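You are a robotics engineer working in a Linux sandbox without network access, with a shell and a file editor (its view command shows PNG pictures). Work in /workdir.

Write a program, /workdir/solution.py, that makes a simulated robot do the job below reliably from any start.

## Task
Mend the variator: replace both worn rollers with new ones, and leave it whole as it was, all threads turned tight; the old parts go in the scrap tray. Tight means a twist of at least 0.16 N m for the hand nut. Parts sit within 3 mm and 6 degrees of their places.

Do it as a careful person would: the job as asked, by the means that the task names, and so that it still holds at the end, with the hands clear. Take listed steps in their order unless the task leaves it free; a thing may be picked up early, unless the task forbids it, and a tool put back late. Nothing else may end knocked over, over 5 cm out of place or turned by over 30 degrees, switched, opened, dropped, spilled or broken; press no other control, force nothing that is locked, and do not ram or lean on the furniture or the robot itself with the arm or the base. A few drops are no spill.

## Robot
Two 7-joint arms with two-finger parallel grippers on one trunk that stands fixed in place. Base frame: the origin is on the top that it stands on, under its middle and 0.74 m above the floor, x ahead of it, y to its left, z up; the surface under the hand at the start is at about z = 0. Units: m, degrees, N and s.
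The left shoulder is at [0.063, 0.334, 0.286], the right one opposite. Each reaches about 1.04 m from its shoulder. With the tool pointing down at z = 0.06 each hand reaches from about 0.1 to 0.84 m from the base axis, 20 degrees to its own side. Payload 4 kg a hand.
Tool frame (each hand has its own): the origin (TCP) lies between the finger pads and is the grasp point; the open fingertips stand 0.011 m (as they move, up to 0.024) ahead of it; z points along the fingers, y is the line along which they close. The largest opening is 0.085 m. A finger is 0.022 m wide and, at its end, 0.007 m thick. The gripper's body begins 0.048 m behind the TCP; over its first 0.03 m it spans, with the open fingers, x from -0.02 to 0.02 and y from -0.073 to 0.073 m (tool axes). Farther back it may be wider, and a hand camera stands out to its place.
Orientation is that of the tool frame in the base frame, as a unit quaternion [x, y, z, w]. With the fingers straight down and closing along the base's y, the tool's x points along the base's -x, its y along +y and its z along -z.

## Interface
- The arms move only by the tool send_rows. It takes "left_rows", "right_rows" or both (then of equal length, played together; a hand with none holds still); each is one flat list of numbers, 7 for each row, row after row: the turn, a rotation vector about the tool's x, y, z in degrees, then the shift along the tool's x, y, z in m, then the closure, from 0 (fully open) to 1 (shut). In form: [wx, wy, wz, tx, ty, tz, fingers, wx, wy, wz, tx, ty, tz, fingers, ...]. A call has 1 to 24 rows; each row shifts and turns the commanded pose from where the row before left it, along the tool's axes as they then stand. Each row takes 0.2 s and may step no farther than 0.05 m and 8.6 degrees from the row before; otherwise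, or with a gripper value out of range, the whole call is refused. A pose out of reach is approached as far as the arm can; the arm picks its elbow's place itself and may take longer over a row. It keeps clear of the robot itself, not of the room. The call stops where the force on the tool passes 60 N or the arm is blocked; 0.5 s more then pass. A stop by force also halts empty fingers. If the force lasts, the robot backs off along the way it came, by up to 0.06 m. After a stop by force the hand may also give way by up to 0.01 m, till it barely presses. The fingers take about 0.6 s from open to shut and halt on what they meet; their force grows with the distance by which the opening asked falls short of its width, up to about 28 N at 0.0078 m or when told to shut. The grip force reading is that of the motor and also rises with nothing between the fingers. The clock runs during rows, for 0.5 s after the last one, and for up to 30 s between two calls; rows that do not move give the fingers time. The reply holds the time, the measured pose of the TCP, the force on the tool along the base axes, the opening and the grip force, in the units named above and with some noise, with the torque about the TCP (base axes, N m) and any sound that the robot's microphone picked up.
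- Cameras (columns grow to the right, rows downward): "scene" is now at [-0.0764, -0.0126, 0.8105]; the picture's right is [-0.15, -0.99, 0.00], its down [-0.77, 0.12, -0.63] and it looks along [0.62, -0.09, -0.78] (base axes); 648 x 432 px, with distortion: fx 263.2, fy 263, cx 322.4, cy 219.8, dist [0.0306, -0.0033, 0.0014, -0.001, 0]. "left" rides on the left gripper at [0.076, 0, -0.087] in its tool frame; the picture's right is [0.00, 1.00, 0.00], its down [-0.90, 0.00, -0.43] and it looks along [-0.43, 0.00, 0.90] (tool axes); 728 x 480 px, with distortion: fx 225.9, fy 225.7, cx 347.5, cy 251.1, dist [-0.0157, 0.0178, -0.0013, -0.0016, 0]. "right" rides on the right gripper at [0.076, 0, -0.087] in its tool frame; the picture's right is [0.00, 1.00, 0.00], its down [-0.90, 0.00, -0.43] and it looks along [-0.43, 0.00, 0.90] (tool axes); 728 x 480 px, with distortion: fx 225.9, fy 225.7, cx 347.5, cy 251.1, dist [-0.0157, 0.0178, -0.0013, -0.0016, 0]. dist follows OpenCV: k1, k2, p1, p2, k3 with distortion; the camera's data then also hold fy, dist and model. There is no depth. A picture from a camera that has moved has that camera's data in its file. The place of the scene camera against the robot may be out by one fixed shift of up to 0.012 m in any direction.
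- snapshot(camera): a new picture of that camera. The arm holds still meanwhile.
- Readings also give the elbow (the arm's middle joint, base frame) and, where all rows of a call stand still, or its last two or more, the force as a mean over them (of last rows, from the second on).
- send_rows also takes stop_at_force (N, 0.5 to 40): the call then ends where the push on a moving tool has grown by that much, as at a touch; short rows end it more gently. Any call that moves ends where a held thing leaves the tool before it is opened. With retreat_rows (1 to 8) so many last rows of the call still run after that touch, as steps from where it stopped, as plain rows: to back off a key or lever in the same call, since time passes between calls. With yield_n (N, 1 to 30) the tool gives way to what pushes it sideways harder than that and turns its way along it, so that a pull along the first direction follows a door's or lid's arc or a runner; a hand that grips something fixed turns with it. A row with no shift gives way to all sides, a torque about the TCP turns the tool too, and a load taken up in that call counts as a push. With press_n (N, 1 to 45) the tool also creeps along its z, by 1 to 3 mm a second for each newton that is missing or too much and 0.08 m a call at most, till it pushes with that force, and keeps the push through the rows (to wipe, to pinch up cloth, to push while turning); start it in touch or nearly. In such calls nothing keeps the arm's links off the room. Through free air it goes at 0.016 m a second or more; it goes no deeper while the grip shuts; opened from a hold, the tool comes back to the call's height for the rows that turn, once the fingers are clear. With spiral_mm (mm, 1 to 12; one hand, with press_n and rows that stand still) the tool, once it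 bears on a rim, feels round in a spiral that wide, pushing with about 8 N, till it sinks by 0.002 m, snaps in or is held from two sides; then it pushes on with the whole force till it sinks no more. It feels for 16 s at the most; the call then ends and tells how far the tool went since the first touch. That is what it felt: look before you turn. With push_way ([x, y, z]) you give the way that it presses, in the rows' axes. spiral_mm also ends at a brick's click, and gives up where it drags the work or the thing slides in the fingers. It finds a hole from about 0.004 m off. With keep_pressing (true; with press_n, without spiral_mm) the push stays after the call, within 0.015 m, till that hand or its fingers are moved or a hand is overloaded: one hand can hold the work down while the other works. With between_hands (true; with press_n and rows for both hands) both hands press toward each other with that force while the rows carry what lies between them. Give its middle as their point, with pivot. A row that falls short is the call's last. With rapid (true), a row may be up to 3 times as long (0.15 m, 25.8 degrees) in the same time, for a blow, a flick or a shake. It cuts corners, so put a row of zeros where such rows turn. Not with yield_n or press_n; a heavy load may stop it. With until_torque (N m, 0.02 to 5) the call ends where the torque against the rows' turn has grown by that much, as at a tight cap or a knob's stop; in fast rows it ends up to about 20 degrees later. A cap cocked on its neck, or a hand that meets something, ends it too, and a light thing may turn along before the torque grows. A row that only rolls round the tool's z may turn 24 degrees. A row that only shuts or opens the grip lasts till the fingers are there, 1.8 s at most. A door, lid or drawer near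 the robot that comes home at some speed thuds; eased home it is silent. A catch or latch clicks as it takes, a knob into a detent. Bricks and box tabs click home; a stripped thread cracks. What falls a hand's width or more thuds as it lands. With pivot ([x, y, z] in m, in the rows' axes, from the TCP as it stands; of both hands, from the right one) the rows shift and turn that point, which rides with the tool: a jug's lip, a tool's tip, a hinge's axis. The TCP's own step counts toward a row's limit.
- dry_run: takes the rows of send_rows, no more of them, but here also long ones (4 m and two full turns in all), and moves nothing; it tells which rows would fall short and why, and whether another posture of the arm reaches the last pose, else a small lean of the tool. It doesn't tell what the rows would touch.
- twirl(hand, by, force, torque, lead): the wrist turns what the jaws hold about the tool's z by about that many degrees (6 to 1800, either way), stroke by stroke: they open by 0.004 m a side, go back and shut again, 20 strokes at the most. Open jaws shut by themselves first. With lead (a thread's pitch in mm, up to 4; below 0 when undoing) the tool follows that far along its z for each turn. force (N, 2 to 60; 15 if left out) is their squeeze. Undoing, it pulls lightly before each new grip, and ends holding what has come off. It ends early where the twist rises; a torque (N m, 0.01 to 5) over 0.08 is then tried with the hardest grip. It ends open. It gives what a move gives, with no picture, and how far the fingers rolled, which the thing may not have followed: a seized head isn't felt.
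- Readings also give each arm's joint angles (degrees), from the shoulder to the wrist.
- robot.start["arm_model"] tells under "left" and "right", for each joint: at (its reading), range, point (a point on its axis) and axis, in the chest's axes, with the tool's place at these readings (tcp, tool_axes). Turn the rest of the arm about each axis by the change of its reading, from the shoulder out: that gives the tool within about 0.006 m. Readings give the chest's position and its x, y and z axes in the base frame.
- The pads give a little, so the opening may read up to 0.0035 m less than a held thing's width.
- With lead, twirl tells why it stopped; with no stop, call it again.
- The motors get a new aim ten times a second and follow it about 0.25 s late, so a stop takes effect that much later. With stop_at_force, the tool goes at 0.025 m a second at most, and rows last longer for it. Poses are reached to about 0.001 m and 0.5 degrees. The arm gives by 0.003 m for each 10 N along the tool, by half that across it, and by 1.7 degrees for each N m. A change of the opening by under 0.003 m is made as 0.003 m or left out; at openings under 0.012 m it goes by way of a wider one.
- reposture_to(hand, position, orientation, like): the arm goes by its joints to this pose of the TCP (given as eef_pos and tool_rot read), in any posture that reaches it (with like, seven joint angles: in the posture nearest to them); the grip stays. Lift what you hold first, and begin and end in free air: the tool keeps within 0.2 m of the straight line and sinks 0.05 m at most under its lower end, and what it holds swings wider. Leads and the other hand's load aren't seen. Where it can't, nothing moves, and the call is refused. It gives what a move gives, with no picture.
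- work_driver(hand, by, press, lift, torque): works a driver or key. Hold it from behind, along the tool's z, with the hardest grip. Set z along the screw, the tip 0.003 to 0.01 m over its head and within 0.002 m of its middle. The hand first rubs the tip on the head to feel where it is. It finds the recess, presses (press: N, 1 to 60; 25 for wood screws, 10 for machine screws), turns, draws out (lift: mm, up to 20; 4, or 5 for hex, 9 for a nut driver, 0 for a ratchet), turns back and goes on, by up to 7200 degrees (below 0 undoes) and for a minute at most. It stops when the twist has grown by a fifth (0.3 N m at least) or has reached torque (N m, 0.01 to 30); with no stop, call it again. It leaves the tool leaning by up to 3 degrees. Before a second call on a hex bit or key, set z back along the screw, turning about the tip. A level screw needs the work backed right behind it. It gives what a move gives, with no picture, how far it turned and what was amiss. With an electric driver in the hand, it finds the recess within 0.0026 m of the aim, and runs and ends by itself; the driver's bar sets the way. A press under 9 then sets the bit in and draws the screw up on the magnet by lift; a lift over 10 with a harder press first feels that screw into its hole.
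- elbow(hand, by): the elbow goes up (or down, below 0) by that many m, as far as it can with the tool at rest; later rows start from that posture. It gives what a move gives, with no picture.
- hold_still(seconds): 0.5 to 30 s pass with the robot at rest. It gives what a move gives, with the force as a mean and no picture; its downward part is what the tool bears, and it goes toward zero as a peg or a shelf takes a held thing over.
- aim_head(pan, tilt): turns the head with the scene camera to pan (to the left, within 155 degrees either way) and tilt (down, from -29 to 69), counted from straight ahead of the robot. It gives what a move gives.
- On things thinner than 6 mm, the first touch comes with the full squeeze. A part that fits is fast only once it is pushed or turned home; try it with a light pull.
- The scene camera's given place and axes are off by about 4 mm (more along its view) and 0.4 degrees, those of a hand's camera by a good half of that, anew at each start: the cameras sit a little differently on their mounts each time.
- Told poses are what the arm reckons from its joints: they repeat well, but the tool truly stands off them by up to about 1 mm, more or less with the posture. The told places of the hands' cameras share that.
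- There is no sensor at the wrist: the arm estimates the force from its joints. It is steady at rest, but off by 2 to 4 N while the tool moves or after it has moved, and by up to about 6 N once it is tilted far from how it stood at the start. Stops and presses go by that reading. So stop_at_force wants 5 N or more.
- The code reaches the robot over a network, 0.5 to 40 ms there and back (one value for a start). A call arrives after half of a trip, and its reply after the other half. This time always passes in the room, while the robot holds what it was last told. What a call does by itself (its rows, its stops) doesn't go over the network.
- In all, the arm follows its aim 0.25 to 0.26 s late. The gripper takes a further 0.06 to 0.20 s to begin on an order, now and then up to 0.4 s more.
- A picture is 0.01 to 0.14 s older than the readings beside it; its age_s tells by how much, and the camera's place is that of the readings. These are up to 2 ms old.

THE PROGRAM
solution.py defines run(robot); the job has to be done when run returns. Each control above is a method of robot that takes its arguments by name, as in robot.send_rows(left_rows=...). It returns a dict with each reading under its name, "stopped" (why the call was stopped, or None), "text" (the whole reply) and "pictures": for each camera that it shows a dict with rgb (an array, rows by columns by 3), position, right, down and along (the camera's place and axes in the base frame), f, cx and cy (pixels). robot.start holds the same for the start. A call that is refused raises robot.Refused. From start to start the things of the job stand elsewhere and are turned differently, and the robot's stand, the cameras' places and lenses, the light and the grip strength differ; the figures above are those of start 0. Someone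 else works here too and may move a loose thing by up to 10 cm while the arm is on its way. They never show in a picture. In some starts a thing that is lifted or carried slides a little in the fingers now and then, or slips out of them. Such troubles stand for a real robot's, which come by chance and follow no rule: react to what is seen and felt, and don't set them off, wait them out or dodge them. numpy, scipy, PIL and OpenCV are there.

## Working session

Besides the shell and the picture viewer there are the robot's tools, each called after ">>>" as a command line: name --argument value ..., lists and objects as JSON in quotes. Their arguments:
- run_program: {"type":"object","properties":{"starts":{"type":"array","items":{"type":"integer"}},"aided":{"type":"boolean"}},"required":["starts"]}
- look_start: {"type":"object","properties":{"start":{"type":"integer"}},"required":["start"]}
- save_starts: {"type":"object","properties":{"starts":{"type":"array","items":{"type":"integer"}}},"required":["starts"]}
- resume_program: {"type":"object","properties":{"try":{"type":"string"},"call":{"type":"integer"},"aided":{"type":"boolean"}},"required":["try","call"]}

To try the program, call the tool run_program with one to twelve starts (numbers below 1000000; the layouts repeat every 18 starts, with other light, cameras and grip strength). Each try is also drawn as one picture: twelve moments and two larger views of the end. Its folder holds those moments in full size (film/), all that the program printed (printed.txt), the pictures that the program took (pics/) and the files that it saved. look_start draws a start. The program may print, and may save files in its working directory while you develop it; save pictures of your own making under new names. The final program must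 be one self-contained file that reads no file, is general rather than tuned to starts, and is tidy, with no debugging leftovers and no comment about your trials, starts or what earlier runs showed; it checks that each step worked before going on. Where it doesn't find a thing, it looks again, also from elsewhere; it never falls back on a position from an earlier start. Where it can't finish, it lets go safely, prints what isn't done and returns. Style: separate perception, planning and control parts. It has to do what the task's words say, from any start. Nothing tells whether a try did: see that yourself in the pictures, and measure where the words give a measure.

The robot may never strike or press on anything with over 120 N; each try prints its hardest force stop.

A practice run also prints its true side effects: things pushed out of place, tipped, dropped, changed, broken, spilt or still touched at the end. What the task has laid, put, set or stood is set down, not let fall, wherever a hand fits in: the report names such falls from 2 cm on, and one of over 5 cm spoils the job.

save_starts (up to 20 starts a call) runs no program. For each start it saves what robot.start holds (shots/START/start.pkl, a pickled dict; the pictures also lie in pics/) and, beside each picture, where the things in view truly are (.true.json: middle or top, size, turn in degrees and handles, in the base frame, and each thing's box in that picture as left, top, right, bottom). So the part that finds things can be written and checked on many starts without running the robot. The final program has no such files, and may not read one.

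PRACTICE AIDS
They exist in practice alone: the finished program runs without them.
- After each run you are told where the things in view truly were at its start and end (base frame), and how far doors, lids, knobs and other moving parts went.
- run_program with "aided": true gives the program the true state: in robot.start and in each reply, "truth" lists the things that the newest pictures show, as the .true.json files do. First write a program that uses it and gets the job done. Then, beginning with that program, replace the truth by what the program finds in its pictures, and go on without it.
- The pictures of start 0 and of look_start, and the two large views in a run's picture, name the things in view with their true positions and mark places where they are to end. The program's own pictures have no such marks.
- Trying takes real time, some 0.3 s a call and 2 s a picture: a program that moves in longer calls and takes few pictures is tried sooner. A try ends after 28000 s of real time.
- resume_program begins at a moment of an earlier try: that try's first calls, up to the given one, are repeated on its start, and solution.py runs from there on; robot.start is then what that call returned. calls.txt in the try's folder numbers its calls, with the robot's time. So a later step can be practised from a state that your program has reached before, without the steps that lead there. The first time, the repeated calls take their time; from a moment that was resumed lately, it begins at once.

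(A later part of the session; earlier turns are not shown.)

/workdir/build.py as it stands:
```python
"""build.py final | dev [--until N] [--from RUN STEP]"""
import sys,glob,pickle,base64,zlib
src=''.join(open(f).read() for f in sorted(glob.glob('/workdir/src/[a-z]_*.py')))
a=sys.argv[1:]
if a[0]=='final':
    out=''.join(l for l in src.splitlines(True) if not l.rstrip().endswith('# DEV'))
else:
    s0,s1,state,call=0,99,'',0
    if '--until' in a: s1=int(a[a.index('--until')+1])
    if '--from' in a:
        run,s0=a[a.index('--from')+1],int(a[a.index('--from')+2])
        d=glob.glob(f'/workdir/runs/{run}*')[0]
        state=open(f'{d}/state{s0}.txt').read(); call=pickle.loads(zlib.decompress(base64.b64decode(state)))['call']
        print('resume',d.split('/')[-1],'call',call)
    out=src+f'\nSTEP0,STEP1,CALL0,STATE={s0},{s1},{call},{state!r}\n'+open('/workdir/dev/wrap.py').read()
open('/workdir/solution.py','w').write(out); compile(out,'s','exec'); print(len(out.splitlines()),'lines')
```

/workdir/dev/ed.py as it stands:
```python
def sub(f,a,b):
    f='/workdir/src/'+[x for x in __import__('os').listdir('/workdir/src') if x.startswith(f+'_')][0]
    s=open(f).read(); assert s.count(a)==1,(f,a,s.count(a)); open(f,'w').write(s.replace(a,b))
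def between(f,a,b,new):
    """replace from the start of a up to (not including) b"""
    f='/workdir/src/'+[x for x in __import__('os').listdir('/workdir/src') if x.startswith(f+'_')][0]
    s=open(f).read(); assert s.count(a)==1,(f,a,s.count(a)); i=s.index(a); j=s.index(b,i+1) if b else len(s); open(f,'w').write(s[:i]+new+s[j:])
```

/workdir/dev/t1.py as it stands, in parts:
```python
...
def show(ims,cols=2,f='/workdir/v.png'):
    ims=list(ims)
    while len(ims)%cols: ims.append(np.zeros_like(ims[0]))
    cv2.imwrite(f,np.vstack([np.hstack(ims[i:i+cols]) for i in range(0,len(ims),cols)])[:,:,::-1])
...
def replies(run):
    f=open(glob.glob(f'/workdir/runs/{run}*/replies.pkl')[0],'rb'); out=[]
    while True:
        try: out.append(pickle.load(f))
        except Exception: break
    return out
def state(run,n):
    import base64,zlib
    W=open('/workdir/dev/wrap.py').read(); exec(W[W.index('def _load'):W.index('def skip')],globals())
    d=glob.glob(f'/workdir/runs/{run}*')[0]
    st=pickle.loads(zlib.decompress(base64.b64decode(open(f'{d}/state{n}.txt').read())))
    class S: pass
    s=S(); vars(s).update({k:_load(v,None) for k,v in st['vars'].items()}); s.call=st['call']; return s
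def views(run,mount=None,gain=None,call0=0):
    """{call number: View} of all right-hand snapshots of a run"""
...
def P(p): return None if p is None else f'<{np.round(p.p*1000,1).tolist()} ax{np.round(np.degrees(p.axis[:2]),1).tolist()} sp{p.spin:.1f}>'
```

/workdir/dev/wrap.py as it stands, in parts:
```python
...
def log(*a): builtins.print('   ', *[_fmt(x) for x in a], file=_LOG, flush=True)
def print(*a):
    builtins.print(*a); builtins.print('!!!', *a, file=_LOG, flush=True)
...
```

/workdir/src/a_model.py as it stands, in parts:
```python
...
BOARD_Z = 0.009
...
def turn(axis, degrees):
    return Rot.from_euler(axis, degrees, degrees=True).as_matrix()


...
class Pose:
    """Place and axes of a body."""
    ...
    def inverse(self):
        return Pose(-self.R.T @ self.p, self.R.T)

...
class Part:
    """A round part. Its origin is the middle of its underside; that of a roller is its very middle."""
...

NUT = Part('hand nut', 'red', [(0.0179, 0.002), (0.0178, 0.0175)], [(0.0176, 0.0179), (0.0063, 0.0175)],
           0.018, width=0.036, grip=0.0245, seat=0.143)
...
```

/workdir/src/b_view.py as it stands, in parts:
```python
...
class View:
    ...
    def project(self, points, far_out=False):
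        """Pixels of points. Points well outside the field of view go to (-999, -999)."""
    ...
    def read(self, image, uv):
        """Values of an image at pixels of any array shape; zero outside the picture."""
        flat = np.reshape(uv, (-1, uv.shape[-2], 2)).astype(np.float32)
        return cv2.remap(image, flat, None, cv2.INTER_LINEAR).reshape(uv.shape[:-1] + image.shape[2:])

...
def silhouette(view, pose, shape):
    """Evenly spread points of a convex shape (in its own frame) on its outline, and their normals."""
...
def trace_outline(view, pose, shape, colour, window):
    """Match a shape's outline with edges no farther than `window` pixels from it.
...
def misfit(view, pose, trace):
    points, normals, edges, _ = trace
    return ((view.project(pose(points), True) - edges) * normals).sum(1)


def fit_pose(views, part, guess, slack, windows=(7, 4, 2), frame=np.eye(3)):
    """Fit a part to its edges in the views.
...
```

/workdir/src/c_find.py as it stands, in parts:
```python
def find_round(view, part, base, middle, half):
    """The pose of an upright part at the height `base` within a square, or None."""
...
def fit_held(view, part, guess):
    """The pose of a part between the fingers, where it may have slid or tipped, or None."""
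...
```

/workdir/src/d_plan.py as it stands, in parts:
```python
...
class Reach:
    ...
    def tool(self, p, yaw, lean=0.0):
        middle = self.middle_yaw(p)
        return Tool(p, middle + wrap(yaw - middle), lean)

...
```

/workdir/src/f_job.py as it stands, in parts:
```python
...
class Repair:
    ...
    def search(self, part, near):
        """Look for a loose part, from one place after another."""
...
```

```bash
cd /workdir; cat > dev/brief.sh <<'EOF'
#!/bin/sh
# brief.sh run-glob : the telling lines of the logs
for d in /workdir/runs/$1*; do echo "## $d"; grep -E "^    (hold|tighten|seat|nut touch|relay|scrap at|search|calibration|board <)|^!!!|heard|sound|out of reach|Traceback|Error" $d/log.txt | sed -E 's/ sp-?[0-9.]+//g' | cut -c1-${2:-170}; done
EOF
sh dev/brief.sh 015; cat > dev/ends.py <<'EOF'
import sys,glob,cv2,numpy as np
ims=[]
for d in sorted(glob.glob(f'/workdir/runs/{sys.argv[1]}*')):
    ps=sorted(glob.glob(d+'/pics/*right.png'))[-2:]
    row=[cv2.resize(cv2.imread(p),(364,240),interpolation=cv2.INTER_AREA) for p in ps]
    im=np.hstack(row); cv2.putText(im,d.split('_')[-1],(5,22),0,0.7,(0,0,255),2); ims.append(im)
while len(ims)%2: ims.append(np.zeros_like(ims[0]))
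cv2.imwrite('/workdir/v.png',np.vstack([np.hstack(ims[i:i+2]) for i in range(0,len(ims),2)]))
EOF
python dev/ends.py 015
```

```text
## /workdir/runs/015_start1
    calibration [[-1.4, -0.2, -0.3, -1.3, 1.1, -2.7] [519.5, -228.9]]
    board <[518.4, -153.5, 0.0] ax[0.0, 0.0]> [0.0, 1000.0, 0.0] 441 tray <[787.8, -79.1, 8.8] ax[0.0, 0.0]> [<[443.5, -348.3, 9.0] ax[0.1, -0.1]> <[699.1, -305.1, 20.3] 
    hold worn roller <[0.3, 0.0, 27.1] ax[-0.1, -57.3]> -> <[-1.2, 0.0, 25.5] ax[-0.1, -57.3]>
    scrap at T<[797.0, -79.2, 49.1] y-179.7 l15.0>
    hold worn roller <[0.0, 0.0, 26.7] ax[-0.3, 57.3]> -> <[0.2, -0.0, 25.0] ax[-0.3, 57.3]>
    scrap at T<[759.5, -79.3, 48.0] y-179.7 l15.0>
    hold new roller <[-0.2, -0.0, 21.4] ax[-0.3, -57.3]> -> <[-1.2, 0.0, 22.2] ax[-0.3, -57.3]>
    relay T<[679.8, -100.8, 35.9] y-99.5 l50.0>
    hold new roller <[-0.3, 0.0, 21.4] ax[0.0, -57.3]> -> <[0.2, 0.0, 20.7] ax[0.0, -57.3]>
    hold ramp plate <[0.4, 0.0, 36.2] ax[0.3, -0.1]> -> <[0.4, 0.5, 35.3] ax[0.6, -0.0]>
    seat ramp plate True [0.2, -0.4, 0.8]
    hold dust cover <[0.3, 0.0, 53.5] ax[0.1, 0.0]> -> <[0.2, 0.7, 53.5] ax[0.4, 0.2]>
    seat dust cover True [-0.2, -0.5, 0.2]
    hold washer <[0.1, -0.0, 23.4] ax[0.1, 0.1]> -> <[0.5, 0.9, 23.1] ax[-0.3, 0.1]>
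    seat washer True [0.2, -0.3, -0.3]
    hold hand nut <[0.6, 0.0, 24.6] ax[0.0, 0.3]> -> <[-1.9, 2.1, 25.3] ax[1.4, 0.3]>
    nut touch True [0.9, 0.5, -1.5]
    tighten [0.3423 0.4938 0.2785] [0.04984 0.01394 -0.007481]
!!! The variator is mended.
## /workdir/runs/015_start13
    calibration [[2.4, -1.4, -0.7, 1.1, 0.5, -0.6] [471.1, -231.0]]
    board <[471.6, -155.9, 0.0] ax[-0.0, 0.0]> [0.0, 1000.0, 0.0] 471 tray <[741.2, -82.6, 8.9] ax[0.0, -0.0]> [<[359.9, -155.6, 20.4] ax[43.5, 37.2]> <[595.9, -310.4, 20
    hold worn roller <[-0.3, 0.0, 26.6] ax[-0.4, -57.3]> -> <[-0.4, 0.5, 26.0] ax[-0.4, -57.3]>
    scrap at T<[717.8, -80.8, 49.8] y-179.9 l0.0>
    hold worn roller <[-0.2, 0.0, 26.9] ax[-0.1, 57.3]> -> <[-0.3, 0.3, 30.9] ax[-0.1, 57.3]>
    scrap at T<[731.1, -81.1, 53.7] y-180.0 l15.0>
    hold new roller <[-0.4, 0.0, 22.1] ax[0.1, -57.3]> -> <[-1.1, 0.0, 22.5] ax[0.1, -57.3]>
    hold new roller <[-0.4, -0.0, 21.4] ax[0.3, -57.3]> -> <[-1.0, -0.0, 22.4] ax[0.3, -57.3]>
    hold ramp plate <[1.2, 0.0, 35.6] ax[-0.0, -0.1]> -> <[0.6, 1.1, 35.6] ax[0.4, -0.0]>
    seat ramp plate True [-0.1, 0.0, 0.4]
    hold dust cover <[-0.2, 0.0, 53.6] ax[0.3, 0.2]> -> <[-0.8, 1.3, 54.2] ax[0.6, 0.3]>
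    seat dust cover True [-0.4, -0.6, -0.5]
    hold washer <[0.0, 0.0, 23.0] ax[-0.2, 0.0]> -> <[-0.6, 1.2, 22.6] ax[-0.5, -0.0]>
    seat washer True [-0.2, -0.1, -0.4]
    hold hand nut <[-0.1, -0.0, 24.6] ax[-0.2, -0.1]> -> <[-2.7, 0.1, 25.8] ax[1.4, -0.1]>
    nut touch True [1.0, -0.1, -1.5]
    tighten [0.1255 0.09497 0.0622] [0.03427 0.04907 0.1004]
    tighten [0.8132 0.7467 0.5326] [0.1517 0.1262 0.1936]
!!! The variator is mended.
## /workdir/runs/015_start2
    calibration [[2.1, 1.6, 2.7, -5.2, -1.5, 2.2] [518.9, -230.0]]
    board <[518.5, -154.7, 0.0] ax[-0.0, 0.0]> [0.0, 1000.0, 0.0] 582 tray <[790.2, -82.1, 9.0] ax[0.0, 0.0]> [<[639.8, -149.8, 20.4] ax[-46.2, -33.8]> <[624.1, -190.6, 2
    hold worn roller <[-0.1, -0.0, 26.5] ax[-0.0, -57.3]> -> <[-1.5, -0.0, 24.6] ax[-0.0, -57.3]>
    scrap at T<[795.7, -80.4, 48.1] y-180.4 l15.0>
    hold worn roller <[0.3, -0.0, 26.9] ax[-0.1, 57.3]> -> <[2.3, 0.1, 23.6] ax[-0.1, 57.3]>
    scrap at T<[767.8, -80.7, 45.5] y-180.5 l15.0>
    hold new roller <[-0.0, 0.0, 22.3] ax[-0.1, -57.3]> -> <[-0.5, 0.0, 23.0] ax[-0.1, -57.3]>
    hold new roller <[-0.2, 0.0, 21.5] ax[0.3, -57.3]> -> <[-0.8, -0.0, 22.0] ax[0.3, -57.3]>
    hold ramp plate <[0.1, -0.0, 36.5] ax[-0.0, 0.0]> -> <[-0.2, -1.1, 36.1] ax[0.3, 0.2]>
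    seat ramp plate True [-0.3, 0.0, 0.6]
    hold dust cover <[0.7, -0.0, 54.8] ax[-0.2, 0.0]> -> <[0.3, -0.9, 55.0] ax[0.1, 0.1]>
    seat dust cover True [-0.0, -0.4, -0.4]
    hold washer <[0.5, -0.0, 24.1] ax[-0.2, -0.1]> -> <[0.2, -1.0, 23.1] ax[-0.3, -0.0]>
    seat washer True [0.3, -0.2, 0.3]
    hold hand nut <[0.5, -0.0, 24.3] ax[0.1, 0.1]> -> <[0.1, -0.0, 26.0] ax[1.8, 0.1]>
    nut touch True [0.2, -0.2, -1.8]
    tighten [0.5794 0.3432 0.7233] [0.1201 0.06535 0.06434]
!!! The variator is mended.
```

View /workdir/v.png

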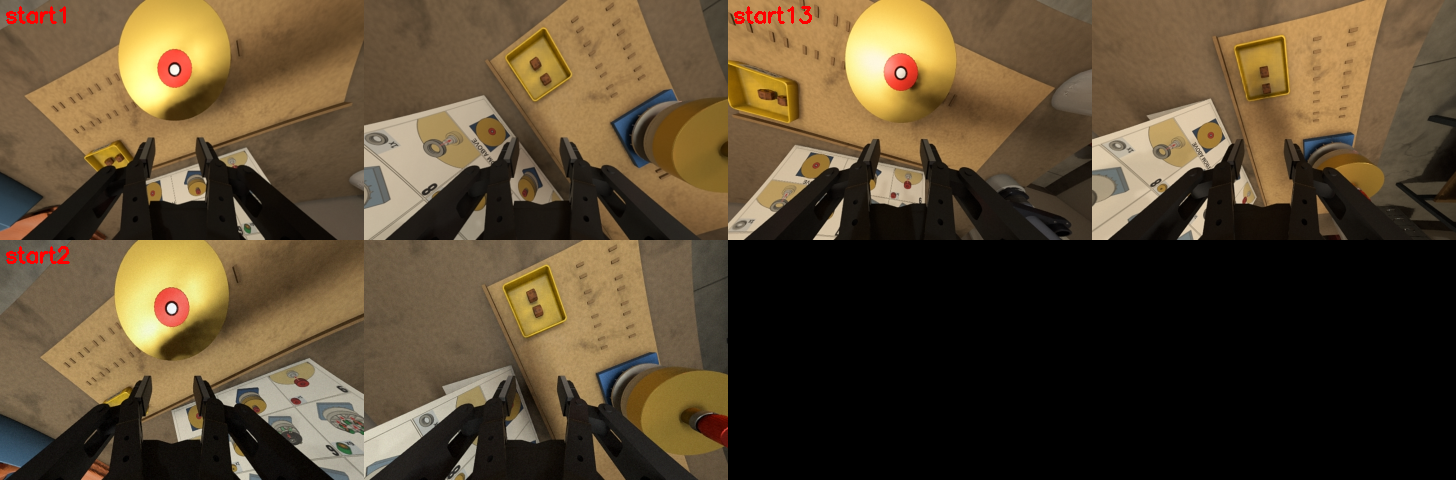

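```bash
cd /workdir; cat >> dev/t1.py <<'EOF'
def things(v,name):
    t=v.truth or []
    return [x for x in (t.get('things',t) if isinstance(t,dict) else t) if x['name']==name]
def draw(v,items,s=4,at_=None,size=(320,260)):
    im=cv2.resize(v.rgb,None,fx=s,fy=s,interpolation=cv2.INTER_CUBIC)
    for part,pose,col in items:
      if pose is None: continue
      for sh in part.shapes:
        pts,_=silhouette(v,pose,sh[0])
        for u in v.project(pose(pts)): cv2.circle(im,tuple(np.rint((u+0.5)*s-0.5).astype(int).tolist()),1,col,-1)
    if at_ is None: return im
    u=(v.project(np.array(at_))*s).astype(int); u=np.clip(u,size,(im.shape[1]-size[0],im.shape[0]-size[1]))
    return im[u[1]-size[1]:u[1]+size[1],u[0]-size[0]:u[0]+size[0]]
def calls(run,pat):
    """snapshot call numbers whose following log lines match"""
    import re
    out=[];last=None
    for l in open(glob.glob(f'/workdir/runs/{run}*')[0]+'/log.txt'):
        m=re.match(r'(\d+) snap',l)
        if m: last=int(m.group(1))
        elif re.search(pat,l) and last not in out: out.append(last)
    return out
EOF
cat > /tmp/a.py <<'EOF'
exec(open('/workdir/dev/t1.py').read())
ims=[]
for run in ('014_start0','015_start1','015_start13','015_start2'):
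    V=views(run); k=calls(run,'pick hand nut')[0]; v=V[k]; t=np.array(things(v,'hand nut')[0]['centre'])
    p=find_round(v,NUT,BOARD_Z,t,0.13); s=state(run,11)
    print(run,'true',t*1000,'seen',P(p),'centre seen',s.bench.centre*1000,'true',things(V[max(V)],'variator stand')[0]['centre'])
    ims.append(draw(v,[(NUT,p,(0,255,255))],6,p.p,(180,200)))
    k=calls(run,'hold hand nut')[0]; v=V[k]; t=np.array(things(v,'hand nut')[0]['centre'])
    g=v.tool*Pose(np.array([0,0,0.0246]),turn('y',180)); f=fit_held(v,NUT,g); print('    held true',t*1000,'fit',f(np.array([0,0,0.009]))*1000,'tcp',v.tool.p*1000)
    ims.append(draw(v,[(NUT,f,(0,255,255))],4,f.p+[0,0,0.008],(180,200)))
show(ims,4,'/workdir/v1.png')
EOF
python /tmp/a.py; grep -h -A6 "pick hand nut" runs/015_start*/log.txt | cut -c1-150
```

```text
014_start0 true [ 667. -107.   18.] seen <[666.4, -106.1, 9.0] ax[-0.0, 0.0] sp0.0> centre seen [ 518.66 -228.36] true [0.52, -0.229, 0.082]
    held true [ 520. -229.  178.] fit [ 520.16 -227.66  177.19] tcp [ 518.2 -229.1  194.2]
015_start1 true [ 558. -118.   18.] seen <[559.0, -118.7, 9.0] ax[0.0, 0.0] sp-0.0> centre seen [ 471.43 -231.33] true [0.47, -0.23, 0.082]
    held true [ 472. -230.  178.] fit [ 474.9  -230.84  176.27] tcp [ 472.3 -230.5  193.1]
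015_start13 true [ 558. -118.   18.] seen <[559.0, -118.7, 9.0] ax[0.0, 0.0] sp-0.0> centre seen [ 471.43 -231.33] true [0.47, -0.23, 0.082]
    held true [ 472. -230.  178.] fit [ 474.9  -230.84  176.27] tcp [ 472.3 -230.5  193.1]
015_start2 true [268. -64.  18.] seen <[267.5, -63.5, 9.0] ax[0.0, 0.0] sp-0.0> centre seen [ 518.06 -229.54] true [0.519, -0.23, 0.082]
    held true [ 518. -229.  178.] fit [ 518.59 -229.22  176.31] tcp [ 518.9 -229.3  193.3]
    pick hand nut <[634.9, -157.3, 9.0] ax[0.0, -0.0] sp-127.1> -> <[635.9, -156.0, 9.0] ax[0.0, 0.0] sp0.0> G(T<[634.9, -157.3, 33.5] y-135.0 l0.0> f
175 311.0 send 1  [636.2, -155.7, 55.6] y-135.1 g50.9 F[-1.1, 1.0, 1.3] Tz-0.13 j9,34  
176 312.6 send 5 stop_=6.0 [635.2, -155.9, 32.7] y-135.1 g50.9 F[-0.4, 0.9, 2.4] Tz-0.03 j9,34  
177 314.0 send 1  [635.3, -156.2, 33.6] y-135.1 g36.1 F[-0.8, 0.7, 2.5] Tz-0.1 j9,34  
178 319.3 send 24  [520.3, -227.9, 193.3] y-7.5 g36.1 F[-1.3, 0.7, -1.0] Tz-0.04 j-22,149  
179 320.0 send 1  [520.3, -227.8, 193.2] y-7.5 g36.1 F[-1.4, 0.7, -1.1] Tz-0.03 j-22,149  
180 snap 
--
    pick hand nut <[558.1, -118.7, 9.0] ax[0.0, -0.0] sp-83.1> -> <[559.0, -118.7, 9.0] ax[0.0, 0.0] sp-0.0> G(T<[558.1, -118.7, 33.5] y-105.0 l0.0> f
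163 282.9 send 1  [559.0, -118.8, 55.5] y-105.1 g50.8 F[-0.2, -1.4, 0.2] Tz-0.1 j-22,36  
164 284.5 send 5 stop_=6.0 [558.6, -118.2, 33.4] y-105.1 g50.8 F[0.4, 0.1, 0.0] Tz-0.14 j-21,35  
165 285.4 send 1  [559.6, -118.7, 33.6] y-105.1 g35.2 F[0.6, -0.2, 0.6] Tz-0.19 j-21,35  
166 290.1 send 21  [472.3, -230.5, 193.1] y-6.7 g35.2 F[0.4, -0.1, -0.5] Tz-0.16 j-56,131  
167 snap 
      T hand nut [472, -230, 178] yaw 95.0 tilt 0
--
    pick hand nut <[268.7, -62.0, 9.0] ax[0.0, -0.0] sp-82.2> -> <[267.5, -63.5, 9.0] ax[0.0, 0.0] sp-0.0> G(T<[268.7, -62.0, 33.5] y-90.0 l0.0> faces
164 287.5 send 1  [267.9, -64.0, 55.7] y-89.8 g50.7 F[0.7, 0.7, 0.9] Tz0.07 j-20,14  
165 289.0 send 5 stop_=6.0 [267.9, -63.5, 33.4] y-89.8 g50.7 F[1.8, 0.3, -0.2] Tz0.15 j-17,12  
166 290.6 send 1  [267.6, -64.0, 33.3] y-89.8 g35.9 F[0.8, -0.2, 0.0] Tz0.06 j-17,12  
167 295.5 send 18  [518.9, -229.3, 193.3] y-8.0 g35.9 F[0.7, 1.0, -0.5] Tz0.05 j-46,136  
168 snap 
      T hand nut [518, -229, 178] yaw 78.0 tilt 1
```

View /workdir/v1.png

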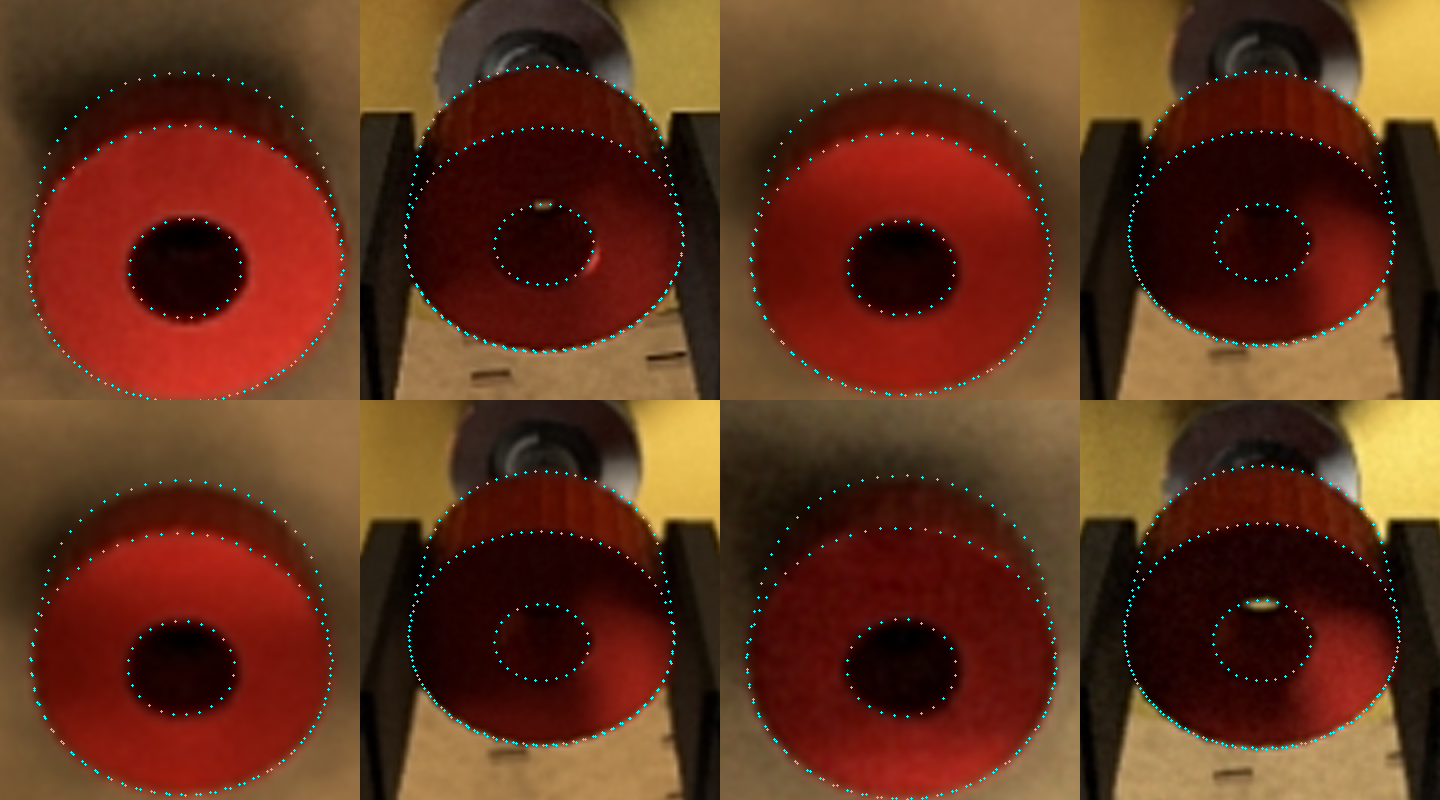

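```bash
cd /workdir; python - <<'EOF'
s=open('dev/t1.py').read()
s=s.replace("glob.glob(f'/workdir/runs/{run}*/replies.pkl')[0]","rundir(run)+'/replies.pkl'").replace("glob.glob(f'/workdir/runs/{run}*')[0]","rundir(run)")
s+='''
def rundir(run): return sorted(glob.glob(f'/workdir/runs/{run}*'),key=len)[0]
'''
open('dev/t1.py','w').write(s)
s=open('build.py').read().replace("d=glob.glob(f'/workdir/runs/{run}*')[0]","d=sorted(glob.glob(f'/workdir/runs/{run}*'),key=len)[0]"); open('build.py','w').write(s)
EOF
cat > /tmp/a.py <<'EOF'
exec(open('/workdir/dev/t1.py').read())
data=[]
for run,z in (('014_start0',0.0251),('015_start1',0.0246),('015_start13',0.0246),('015_start2',0.0243)):
    V=views(run); v=V[calls(run,'hold hand nut')[0]]
    g=v.tool*Pose(np.array([0,0,z]),turn('y',180)); data.append((v,g))
def mk(x): return Part('hand nut','red',[(x[0],x[1]),(x[2],x[3])],[(x[4],x[5]),(x[6],x[7])],0.018)
x0=np.array([17.9,2,17.8,17.5,17.6,17.9,6.3,17.5])*1e-3
for name,x in (('old',x0),('a',np.array([17.65,1.5,17.6,17.7,17.45,17.9,6.3,17.7])*1e-3),('b',np.array([17.6,1.0,17.6,18,17.5,18,6.3,18])*1e-3),('c',np.array([17.7,1.5,17.7,17.5,17.5,17.5,6.3,17.5])*1e-3)):
    part=mk(x); print(name)
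    for v,g in data:
        a,qa=fit_pose([v],part,g,[0.003,0.003,0.00001,0.01,0.01,0.01],(8,4,3,2),v.tool.R)
        f,qf=fit_pose([v],part,g,[0.003,0.0015,0.003,0.4,2,0.01],(8,4,3,2),v.tool.R)
        res=[np.median(misfit(v,a,trace_outline(v,a,*sh,2))).round(2) for sh in part.shapes]
        print('  fixed',P(v.tool.inverse()*a)[:22],round(qa,2),res,' free',P(v.tool.inverse()*f)[:36],round(qf,2))
EOF
python /tmp/a.py
```

```text
old
  fixed <[-1.0, 1.7, 25.1] ax[ 0.83 [np.float64(0.21), np.float64(0.19), np.float64(-0.47)]  free <[-2.0, 1.7, 26.1] ax[0.8, 0.0] sp18 0.84
  fixed <[-1.1, 2.2, 24.6] ax[ 0.79 [np.float64(0.2), np.float64(-0.1), np.float64(-0.32)]  free <[-2.1, 2.1, 25.6] ax[1.5, 0.0] sp18 0.83
  fixed <[-1.4, 0.1, 24.6] ax[ 0.78 [np.float64(0.25), np.float64(-0.07), np.float64(-0.17)]  free <[-2.8, 0.0, 25.8] ax[1.4, -0.0] sp- 0.85
  fixed <[1.9, 0.0, 24.3] ax[0 0.71 [np.float64(0.58), np.float64(0.01), np.float64(-0.45)]  free <[0.1, -0.0, 26.0] ax[1.9, 0.0] sp18 0.85
a
  fixed <[-1.1, 1.7, 25.1] ax[ 0.87 [np.float64(0.18), np.float64(-0.07), np.float64(-0.52)]  free <[-1.7, 1.6, 25.7] ax[1.0, 0.0] sp18 0.87
  fixed <[-1.2, 2.1, 24.6] ax[ 0.71 [np.float64(0.15), np.float64(-0.1), np.float64(-1.01)]  free <[-1.9, 2.1, 25.2] ax[1.8, 0.0] sp18 0.81
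  fixed <[-1.5, 0.1, 24.6] ax[ 0.8 [np.float64(0.26), np.float64(-0.19), np.float64(-0.48)]  free <[-2.4, 0.1, 25.4] ax[1.6, 0.0] sp18 0.85
  fixed <[1.8, -0.1, 24.3] ax[ 0.74 [np.float64(0.4), np.float64(-0.21), np.float64(-0.45)]  free <[0.4, -0.0, 25.6] ax[2.2, 0.0] sp18 0.84
b
  fixed <[-0.9, 1.6, 25.1] ax[ 0.79 [np.float64(0.36), np.float64(-0.02), np.float64(-0.49)]  free <[-2.2, 1.6, 26.4] ax[1.0, 0.0] sp18 0.89
  fixed <[-0.9, 2.2, 24.6] ax[ 0.68 [np.float64(0.39), np.float64(-0.28), np.float64(-0.93)]  free <[-2.3, 2.1, 25.8] ax[1.8, 0.1] sp18 0.8
  fixed <[-1.2, 0.1, 24.6] ax[ 0.67 [np.float64(0.23), np.float64(-0.2), np.float64(-0.48)]  free <[-2.8, 0.0, 26.0] ax[1.6, -0.0] sp- 0.82
  fixed <[2.1, -0.0, 24.3] ax[ 0.67 [np.float64(0.26), np.float64(-0.15), np.float64(-0.36)]  free <[-0.1, -0.1, 26.3] ax[2.4, 0.0] sp1 0.84
c
  fixed <[-1.3, 1.7, 25.1] ax[ 0.9 [np.float64(0.18), np.float64(-0.13), np.float64(-0.52)]  free <[-1.7, 1.6, 25.5] ax[0.6, 0.0] sp18 0.89
  fixed <[-1.3, 2.1, 24.6] ax[ 0.76 [np.float64(0.1), np.float64(-0.36), np.float64(-1.1)]  free <[-1.9, 2.1, 25.0] ax[1.4, 0.0] sp18 0.81
  fixed <[-1.7, 0.1, 24.6] ax[ 0.82 [np.float64(0.3), np.float64(-0.31), np.float64(-0.37)]  free <[-2.5, 0.0, 25.3] ax[1.4, -0.0] sp- 0.84
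  fixed <[1.6, -0.0, 24.3] ax[ 0.79 [np.float64(0.3), np.float64(-0.26), np.float64(-0.53)]  free <[0.3, -0.0, 25.5] ax[1.8, 0.0] sp18 0.85
```

```bash
cd /workdir; cat > /tmp/a.py <<'EOF'
exec(open('/workdir/dev/t1.py').read())
data=[]
for run,z in (('014_start0',0.0251),('015_start1',0.0246),('015_start13',0.0246),('015_start2',0.0243)):
    V=views(run); v=V[calls(run,'hold hand nut')[0]]
    g=v.tool*Pose(np.array([0,0,z]),turn('y',180)); data.append((v,g))
def mk(x): return Part('hand nut','red',[(x[0],x[1]),(x[2],x[3])],[(x[4],x[5]),(x[6],x[7])][-2:],0.018)
x=np.array([17.7,1.5,17.7,17.5,17.5,17.5,6.3,17.5])*1e-3
poses=[fit_pose([v],mk(x),g,[0.003,0.003,0.00001,0.01,0.01,0.01],(8,4,3,2),v.tool.R)[0] for v,g in data]
def cost(d):
    part=mk(x+d*1e-3); c=0
    for (v,g),p in zip(data,poses):
        for sh in part.shapes:
            tr=trace_outline(v,p,*sh,2); r=misfit(v,p,tr); c+=np.minimum(r*r,1).sum()+ (tr[3]-len(r))*1.0
    return c+ (d*d).sum()
from scipy.optimize import minimize
for it in range(3):
    r=minimize(cost,np.zeros(8),method='Powell',options=dict(maxfev=500,xtol=0.02)); x=x+r.x*1e-3; print(x*1000,r.fun)
    poses=[fit_pose([v],mk(x),g,[0.003,0.003,0.00001,0.01,0.01,0.01],(8,4,3,2),v.tool.R)[0] for v,g in data]
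for (v,g),a in zip(data,poses):
    o=[P(v.tool.inverse()*a)[:22]]
    for tip in (2,0.7):
        f,qf=fit_pose([v],mk(x),g,[0.003,0.0015,0.003,0.4,tip,0.01],(8,4,3,2),v.tool.R); o+=[P(v.tool.inverse()*f)[:36],round(qf,2)]
    print(*o)
EOF
python /tmp/a.py
```

```text
[17.49  1.6  17.64 17.52 17.75 17.33  6.76 17.7 ] 127.06759914439773
[17.48  1.59 17.64 17.49 17.74 17.32  6.82 17.67] 121.05023872713052
[17.49  1.59 17.65 17.49 17.73 17.32  6.83 17.61] 121.99677358497469
<[-1.3, 1.7, 25.1] ax[ <[-1.0, 1.7, 24.9] ax[-0.6, 0.0] sp- 0.85 <[-1.2, 1.7, 25.1] ax[-0.2, 0.0] sp- 0.83
<[-1.3, 2.1, 24.6] ax[ <[-1.1, 2.1, 24.3] ax[0.1, 0.0] sp18 0.85 <[-1.0, 2.1, 24.2] ax[0.0, 0.0] sp18 0.84
<[-1.7, 0.0, 24.6] ax[ <[-1.7, 0.0, 24.6] ax[-0.1, -0.0] sp 0.85 <[-1.7, 0.0, 24.6] ax[-0.1, -0.0] sp 0.85
<[1.6, -0.0, 24.3] ax[ <[1.1, -0.1, 24.8] ax[0.4, 0.0] sp18 0.87 <[1.2, -0.1, 24.7] ax[0.2, 0.0] sp18 0.87
```

```bash
cd /workdir; python - <<'EOF'
exec(open('dev/ed.py').read())
sub('a',"[(0.0179, 0.002), (0.0178, 0.0175)], [(0.0176, 0.0179), (0.0063, 0.0175)]","[(0.0175, 0.0016), (0.01765, 0.0175)], [(0.0177, 0.0173), (0.0068, 0.0176)]")
EOF
python build.py dev
```

```text
1942 lines
```

>>> run_program --starts '[3,4,5,6,7,8]' --aided true

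```text
start 3: the program ran to its end; ended at 429 s after 219 calls; force stops 0; side effects: none; picture: runs/016_start3/film.png
truly, at the start (base frame, m): fan pulley middle [0.52, -0.23, 0.053], turned 0.0 degrees; sliding pulley middle [0.52, -0.23, 0.089], turned 0.0 degrees; variator roller middle [0.64, -0.148, 0.02], turned -132.0 degrees; variator roller middle [0.696, -0.313, 0.02], turned -41.0 degrees; dust cover middle [0.52, -0.23, 0.116], turned 0.0 degrees; clamp washer middle [0.52, -0.23, 0.14], turned 0.0 degrees; hand nut middle [0.52, -0.23, 0.152], turned 0.0 degrees; scrap top [0.79, -0.08, 0.013], turned 0.0 degrees; variator leaflet middle [0.581, 0.148, 0.133], turned -3.0 degrees
truly, at the end (base frame, m): fan pulley middle [0.521, -0.229, 0.053], turned 0.0 degrees; sliding pulley middle [0.521, -0.229, 0.089], turned -3.0 degrees; variator roller middle [0.542, -0.197, 0.094], turned -122.0 degrees; variator roller middle [0.501, -0.261, 0.094], turned -123.0 degrees; dust cover middle [0.521, -0.229, 0.116], turned 0.0 degrees; clamp washer middle [0.521, -0.229, 0.14], turned 0.0 degrees; hand nut middle [0.521, -0.229, 0.152], turned 77.0 degrees; worn roller middle [0.809, -0.079, 0.025], turned 0.0 degrees; worn roller middle [0.778, -0.079, 0.024], turned 180.0 degrees; scrap top [0.791, -0.079, 0.013], turned 0.0 degrees; scrap tray middle [0.791, -0.079, 0.024], turned 0.0 degrees; variator board middle [0.521, -0.154, 0.011], turned 0.0 degrees; variator stand middle [0.521, -0.229, 0.082], turned 0.0 degrees; variator leaflet middle [0.581, 0.148, 0.133], turned -3.0 degrees
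The variator is mended.

start 4: the program ran to its end; ended at 410 s after 218 calls; force stops 0; side effects: none; picture: runs/016_start4/film.png
truly, at the start (base frame, m): fan pulley middle [0.52, -0.23, 0.053], turned 0.0 degrees; sliding pulley middle [0.52, -0.23, 0.089], turned 0.0 degrees; variator roller middle [0.652, -0.221, 0.02], turned -120.0 degrees; variator roller middle [0.698, -0.235, 0.02], turned -57.0 degrees; dust cover middle [0.52, -0.23, 0.116], turned 0.0 degrees; clamp washer middle [0.52, -0.23, 0.14], turned 0.0 degrees; hand nut middle [0.52, -0.23, 0.152], turned 0.0 degrees; scrap top [0.79, -0.08, 0.013], turned 0.0 degrees; variator leaflet middle [0.511, 0.148, 0.133], turned 7.0 degrees; variator stand middle [0.52, -0.23, 0.082], turned 0.0 degrees; variator board middle [0.52, -0.155, 0.011], turned 0.0 degrees
truly, at the end (base frame, m): fan pulley middle [0.519, -0.23, 0.053], turned 1.0 degrees; sliding pulley middle [0.518, -0.23, 0.089], turned 1.0 degrees; variator roller middle [0.538, -0.196, 0.093], turned -119.0 degrees; variator roller middle [0.5, -0.262, 0.093], turned -119.0 degrees; dust cover middle [0.519, -0.23, 0.116], turned 0.0 degrees; clamp washer middle [0.518, -0.23, 0.14], turned -1.0 degrees; hand nut middle [0.519, -0.23, 0.152], turned 78.0 degrees; worn roller middle [0.806, -0.08, 0.025], turned 1.0 degrees; worn roller middle [0.766, -0.08, 0.024], turned -180.0 degrees; scrap top [0.789, -0.08, 0.013], turned 0.0 degrees; scrap tray middle [0.789, -0.08, 0.024], turned 0.0 degrees; variator leaflet middle [0.511, 0.148, 0.133], turned 7.0 degrees; variator board middle [0.519, -0.155, 0.011], turned 0.0 degrees; variator stand middle [0.519, -0.23, 0.082], turned 0.0 degrees
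The variator is mended.

start 5: the program ran to its end; ended at 420 s after 224 calls; force stops 0; side effects: none; picture: runs/016_start5/film.png
truly, at the start (base frame, m): fan pulley middle [0.47, -0.23, 0.053], turned 0.0 degrees; sliding pulley middle [0.47, -0.23, 0.089], turned 0.0 degrees; variator roller middle [0.586, -0.158, 0.02], turned -70.0 degrees; variator roller middle [0.665, -0.305, 0.02], turned 44.0 degrees; dust cover middle [0.47, -0.23, 0.116], turned 0.0 degrees; clamp washer middle [0.47, -0.23, 0.14], turned 0.0 degrees; hand nut middle [0.47, -0.23, 0.152], turned 0.0 degrees; scrap top [0.74, -0.08, 0.013], turned 0.0 degrees; variator stand middle [0.47, -0.23, 0.082], turned 0.0 degrees; variator leaflet middle [0.538, 0.154, 0.133], turned -1.0 degrees; variator board middle [0.47, -0.155, 0.011], turned 0.0 degrees
truly, at the end (base frame, m): fan pulley middle [0.471, -0.23, 0.053], turned -1.0 degrees; sliding pulley middle [0.471, -0.231, 0.089], turned 1.0 degrees; variator roller middle [0.491, -0.197, 0.093], turned 61.0 degrees; variator roller middle [0.453, -0.264, 0.094], turned -119.0 degrees; dust cover middle [0.471, -0.23, 0.116], turned 0.0 degrees; clamp washer middle [0.471, -0.23, 0.14], turned -1.0 degrees; hand nut middle [0.471, -0.23, 0.152], turned 78.0 degrees; worn roller middle [0.704, -0.08, 0.025], turned -1.0 degrees; worn roller middle [0.742, -0.08, 0.024], turned 180.0 degrees; scrap top [0.741, -0.08, 0.013], turned 0.0 degrees; scrap tray middle [0.741, -0.08, 0.024], turned 0.0 degrees; variator board middle [0.471, -0.155, 0.011], turned 0.0 degrees; variator leaflet middle [0.538, 0.154, 0.133], turned -1.0 degrees; variator stand middle [0.471, -0.23, 0.082], turned 0.0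 degrees
Trying again: the washer slipped out of the fingers.
The variator is mended.

start 6: the program ran to its end; ended at 435 s after 227 calls; force stops 0; side effects: none; picture: runs/016_start6/film.png
truly, at the start (base frame, m): fan pulley middle [0.52, -0.23, 0.053], turned 0.0 degrees; sliding pulley middle [0.52, -0.23, 0.089], turned 0.0 degrees; variator roller middle [0.723, -0.16, 0.02], turned 95.0 degrees; variator roller middle [0.47, -0.353, 0.009], turned -178.0 degrees; dust cover middle [0.52, -0.23, 0.116], turned 0.0 degrees; clamp washer middle [0.52, -0.23, 0.14], turned 0.0 degrees; hand nut middle [0.52, -0.23, 0.152], turned 0.0 degrees; scrap top [0.79, -0.08, 0.013], turned 0.0 degrees; variator leaflet middle [0.579, 0.161, 0.133], turned -11.0 degrees
truly, at the end (base frame, m): fan pulley middle [0.519, -0.229, 0.053], turned 0.0 degrees; sliding pulley middle [0.519, -0.229, 0.089], turned 0.0 degrees; variator roller middle [0.538, -0.196, 0.094], turned -120.0 degrees; variator roller middle [0.499, -0.262, 0.094], turned -119.0 degrees; dust cover middle [0.519, -0.229, 0.116], turned 0.0 degrees; clamp washer middle [0.519, -0.23, 0.14], turned -1.0 degrees; hand nut middle [0.519, -0.229, 0.152], turned 75.0 degrees; worn roller middle [0.805, -0.079, 0.025], turned 0.0 degrees; worn roller middle [0.765, -0.078, 0.024], turned 179.0 degrees; scrap top [0.789, -0.08, 0.013], turned 0.0 degrees; variator leaflet middle [0.579, 0.161, 0.133], turned -11.0 degrees; scrap tray middle [0.789, -0.08, 0.024], turned 0.0 degrees; variator board middle [0.519, -0.155, 0.011], turned 0.0 degrees; variator stand middle [0.519, -0.229, 0.082], turned 0.0 degrees
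The variator is mended.

start 7: the program ran to its end; ended at 445 s after 238 calls; force stops 0; side effects: none; picture: runs/016_start7/film.png
truly, at the start (base frame, m): fan pulley middle [0.52, -0.23, 0.053], turned 0.0 degrees; sliding pulley middle [0.52, -0.23, 0.089], turned 0.0 degrees; variator roller middle [0.711, -0.262, 0.021], turned 166.0 degrees; variator roller middle [0.73, -0.227, 0.02], turned 165.0 degrees; dust cover middle [0.52, -0.23, 0.116], turned 0.0 degrees; clamp washer middle [0.52, -0.23, 0.14], turned 0.0 degrees; hand nut middle [0.52, -0.23, 0.152], turned 0.0 degrees; scrap top [0.79, -0.08, 0.013], turned 0.0 degrees; variator leaflet middle [0.492, 0.154, 0.133], turned -2.0 degrees; variator stand middle [0.52, -0.23, 0.082], turned 0.0 degrees
truly, at the end (base frame, m): fan pulley middle [0.521, -0.231, 0.053], turned -1.0 degrees; sliding pulley middle [0.521, -0.231, 0.089], turned -3.0 degrees; dust cover middle [0.52, -0.231, 0.116], turned 0.0 degrees; clamp washer middle [0.52, -0.231, 0.14], turned 0.0 degrees; hand nut middle [0.521, -0.231, 0.152], turned 76.0 degrees; worn roller middle [0.806, -0.082, 0.025], turned 0.0 degrees; worn roller middle [0.77, -0.082, 0.025], turned -180.0 degrees; scrap top [0.79, -0.081, 0.013], turned 0.0 degrees; scrap tray middle [0.79, -0.081, 0.024], turned 0.0 degrees; variator leaflet middle [0.492, 0.154, 0.133], turned -2.0 degrees; variator board middle [0.52, -0.156, 0.011], turned 0.0 degrees; variator stand middle [0.521, -0.231, 0.082], turned 0.0 degrees
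The variator is mended.

start 8: the program ran to its end; ended at 417 s after 217 calls; force stops 0; side effects: none; picture: runs/016_start8/film.png
truly, at the start (base frame, m): fan pulley middle [0.52, -0.23, 0.053], turned 0.0 degrees; sliding pulley middle [0.52, -0.23, 0.089], turned 0.0 degrees; variator roller middle [0.708, -0.286, 0.02], turned -68.0 degrees; variator roller middle [0.726, -0.155, 0.02], turned 61.0 degrees; dust cover middle [0.52, -0.23, 0.116], turned 0.0 degrees; clamp washer middle [0.52, -0.23, 0.14], turned 0.0 degrees; hand nut middle [0.52, -0.23, 0.152], turned 0.0 degrees; scrap top [0.79, -0.08, 0.013], turned 0.0 degrees; variator leaflet middle [0.564, 0.125, 0.133], turned -1.0 degrees; variator stand middle [0.52, -0.23, 0.082], turned 0.0 degrees; variator board middle [0.52, -0.155, 0.011], turned 0.0 degrees
truly, at the end (base frame, m): fan pulley middle [0.519, -0.23, 0.053], turned 0.0 degrees; sliding pulley middle [0.519, -0.23, 0.089], turned 2.0 degrees; variator roller middle [0.537, -0.197, 0.094], turned 61.0 degrees; variator roller middle [0.501, -0.264, 0.093], turned 61.0 degrees; dust cover middle [0.519, -0.23, 0.116], turned -8.0 degrees; clamp washer middle [0.519, -0.23, 0.14], turned 1.0 degrees; hand nut middle [0.519, -0.23, 0.152], turned 76.0 degrees; worn roller middle [0.814, -0.081, 0.025], turned -1.0 degrees; worn roller middle [0.778, -0.081, 0.024], turned 180.0 degrees; scrap top [0.789, -0.08, 0.013], turned 0.0 degrees; variator leaflet middle [0.564, 0.125, 0.133], turned -1.0 degrees; scrap tray middle [0.789, -0.08, 0.024], turned 0.0 degrees; variator board middle [0.519, -0.155, 0.011], turned 0.0 degrees; variator stand middle [0.519, -0.23, 0.082], turned 0.0 degrees
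The variator is mended.
```

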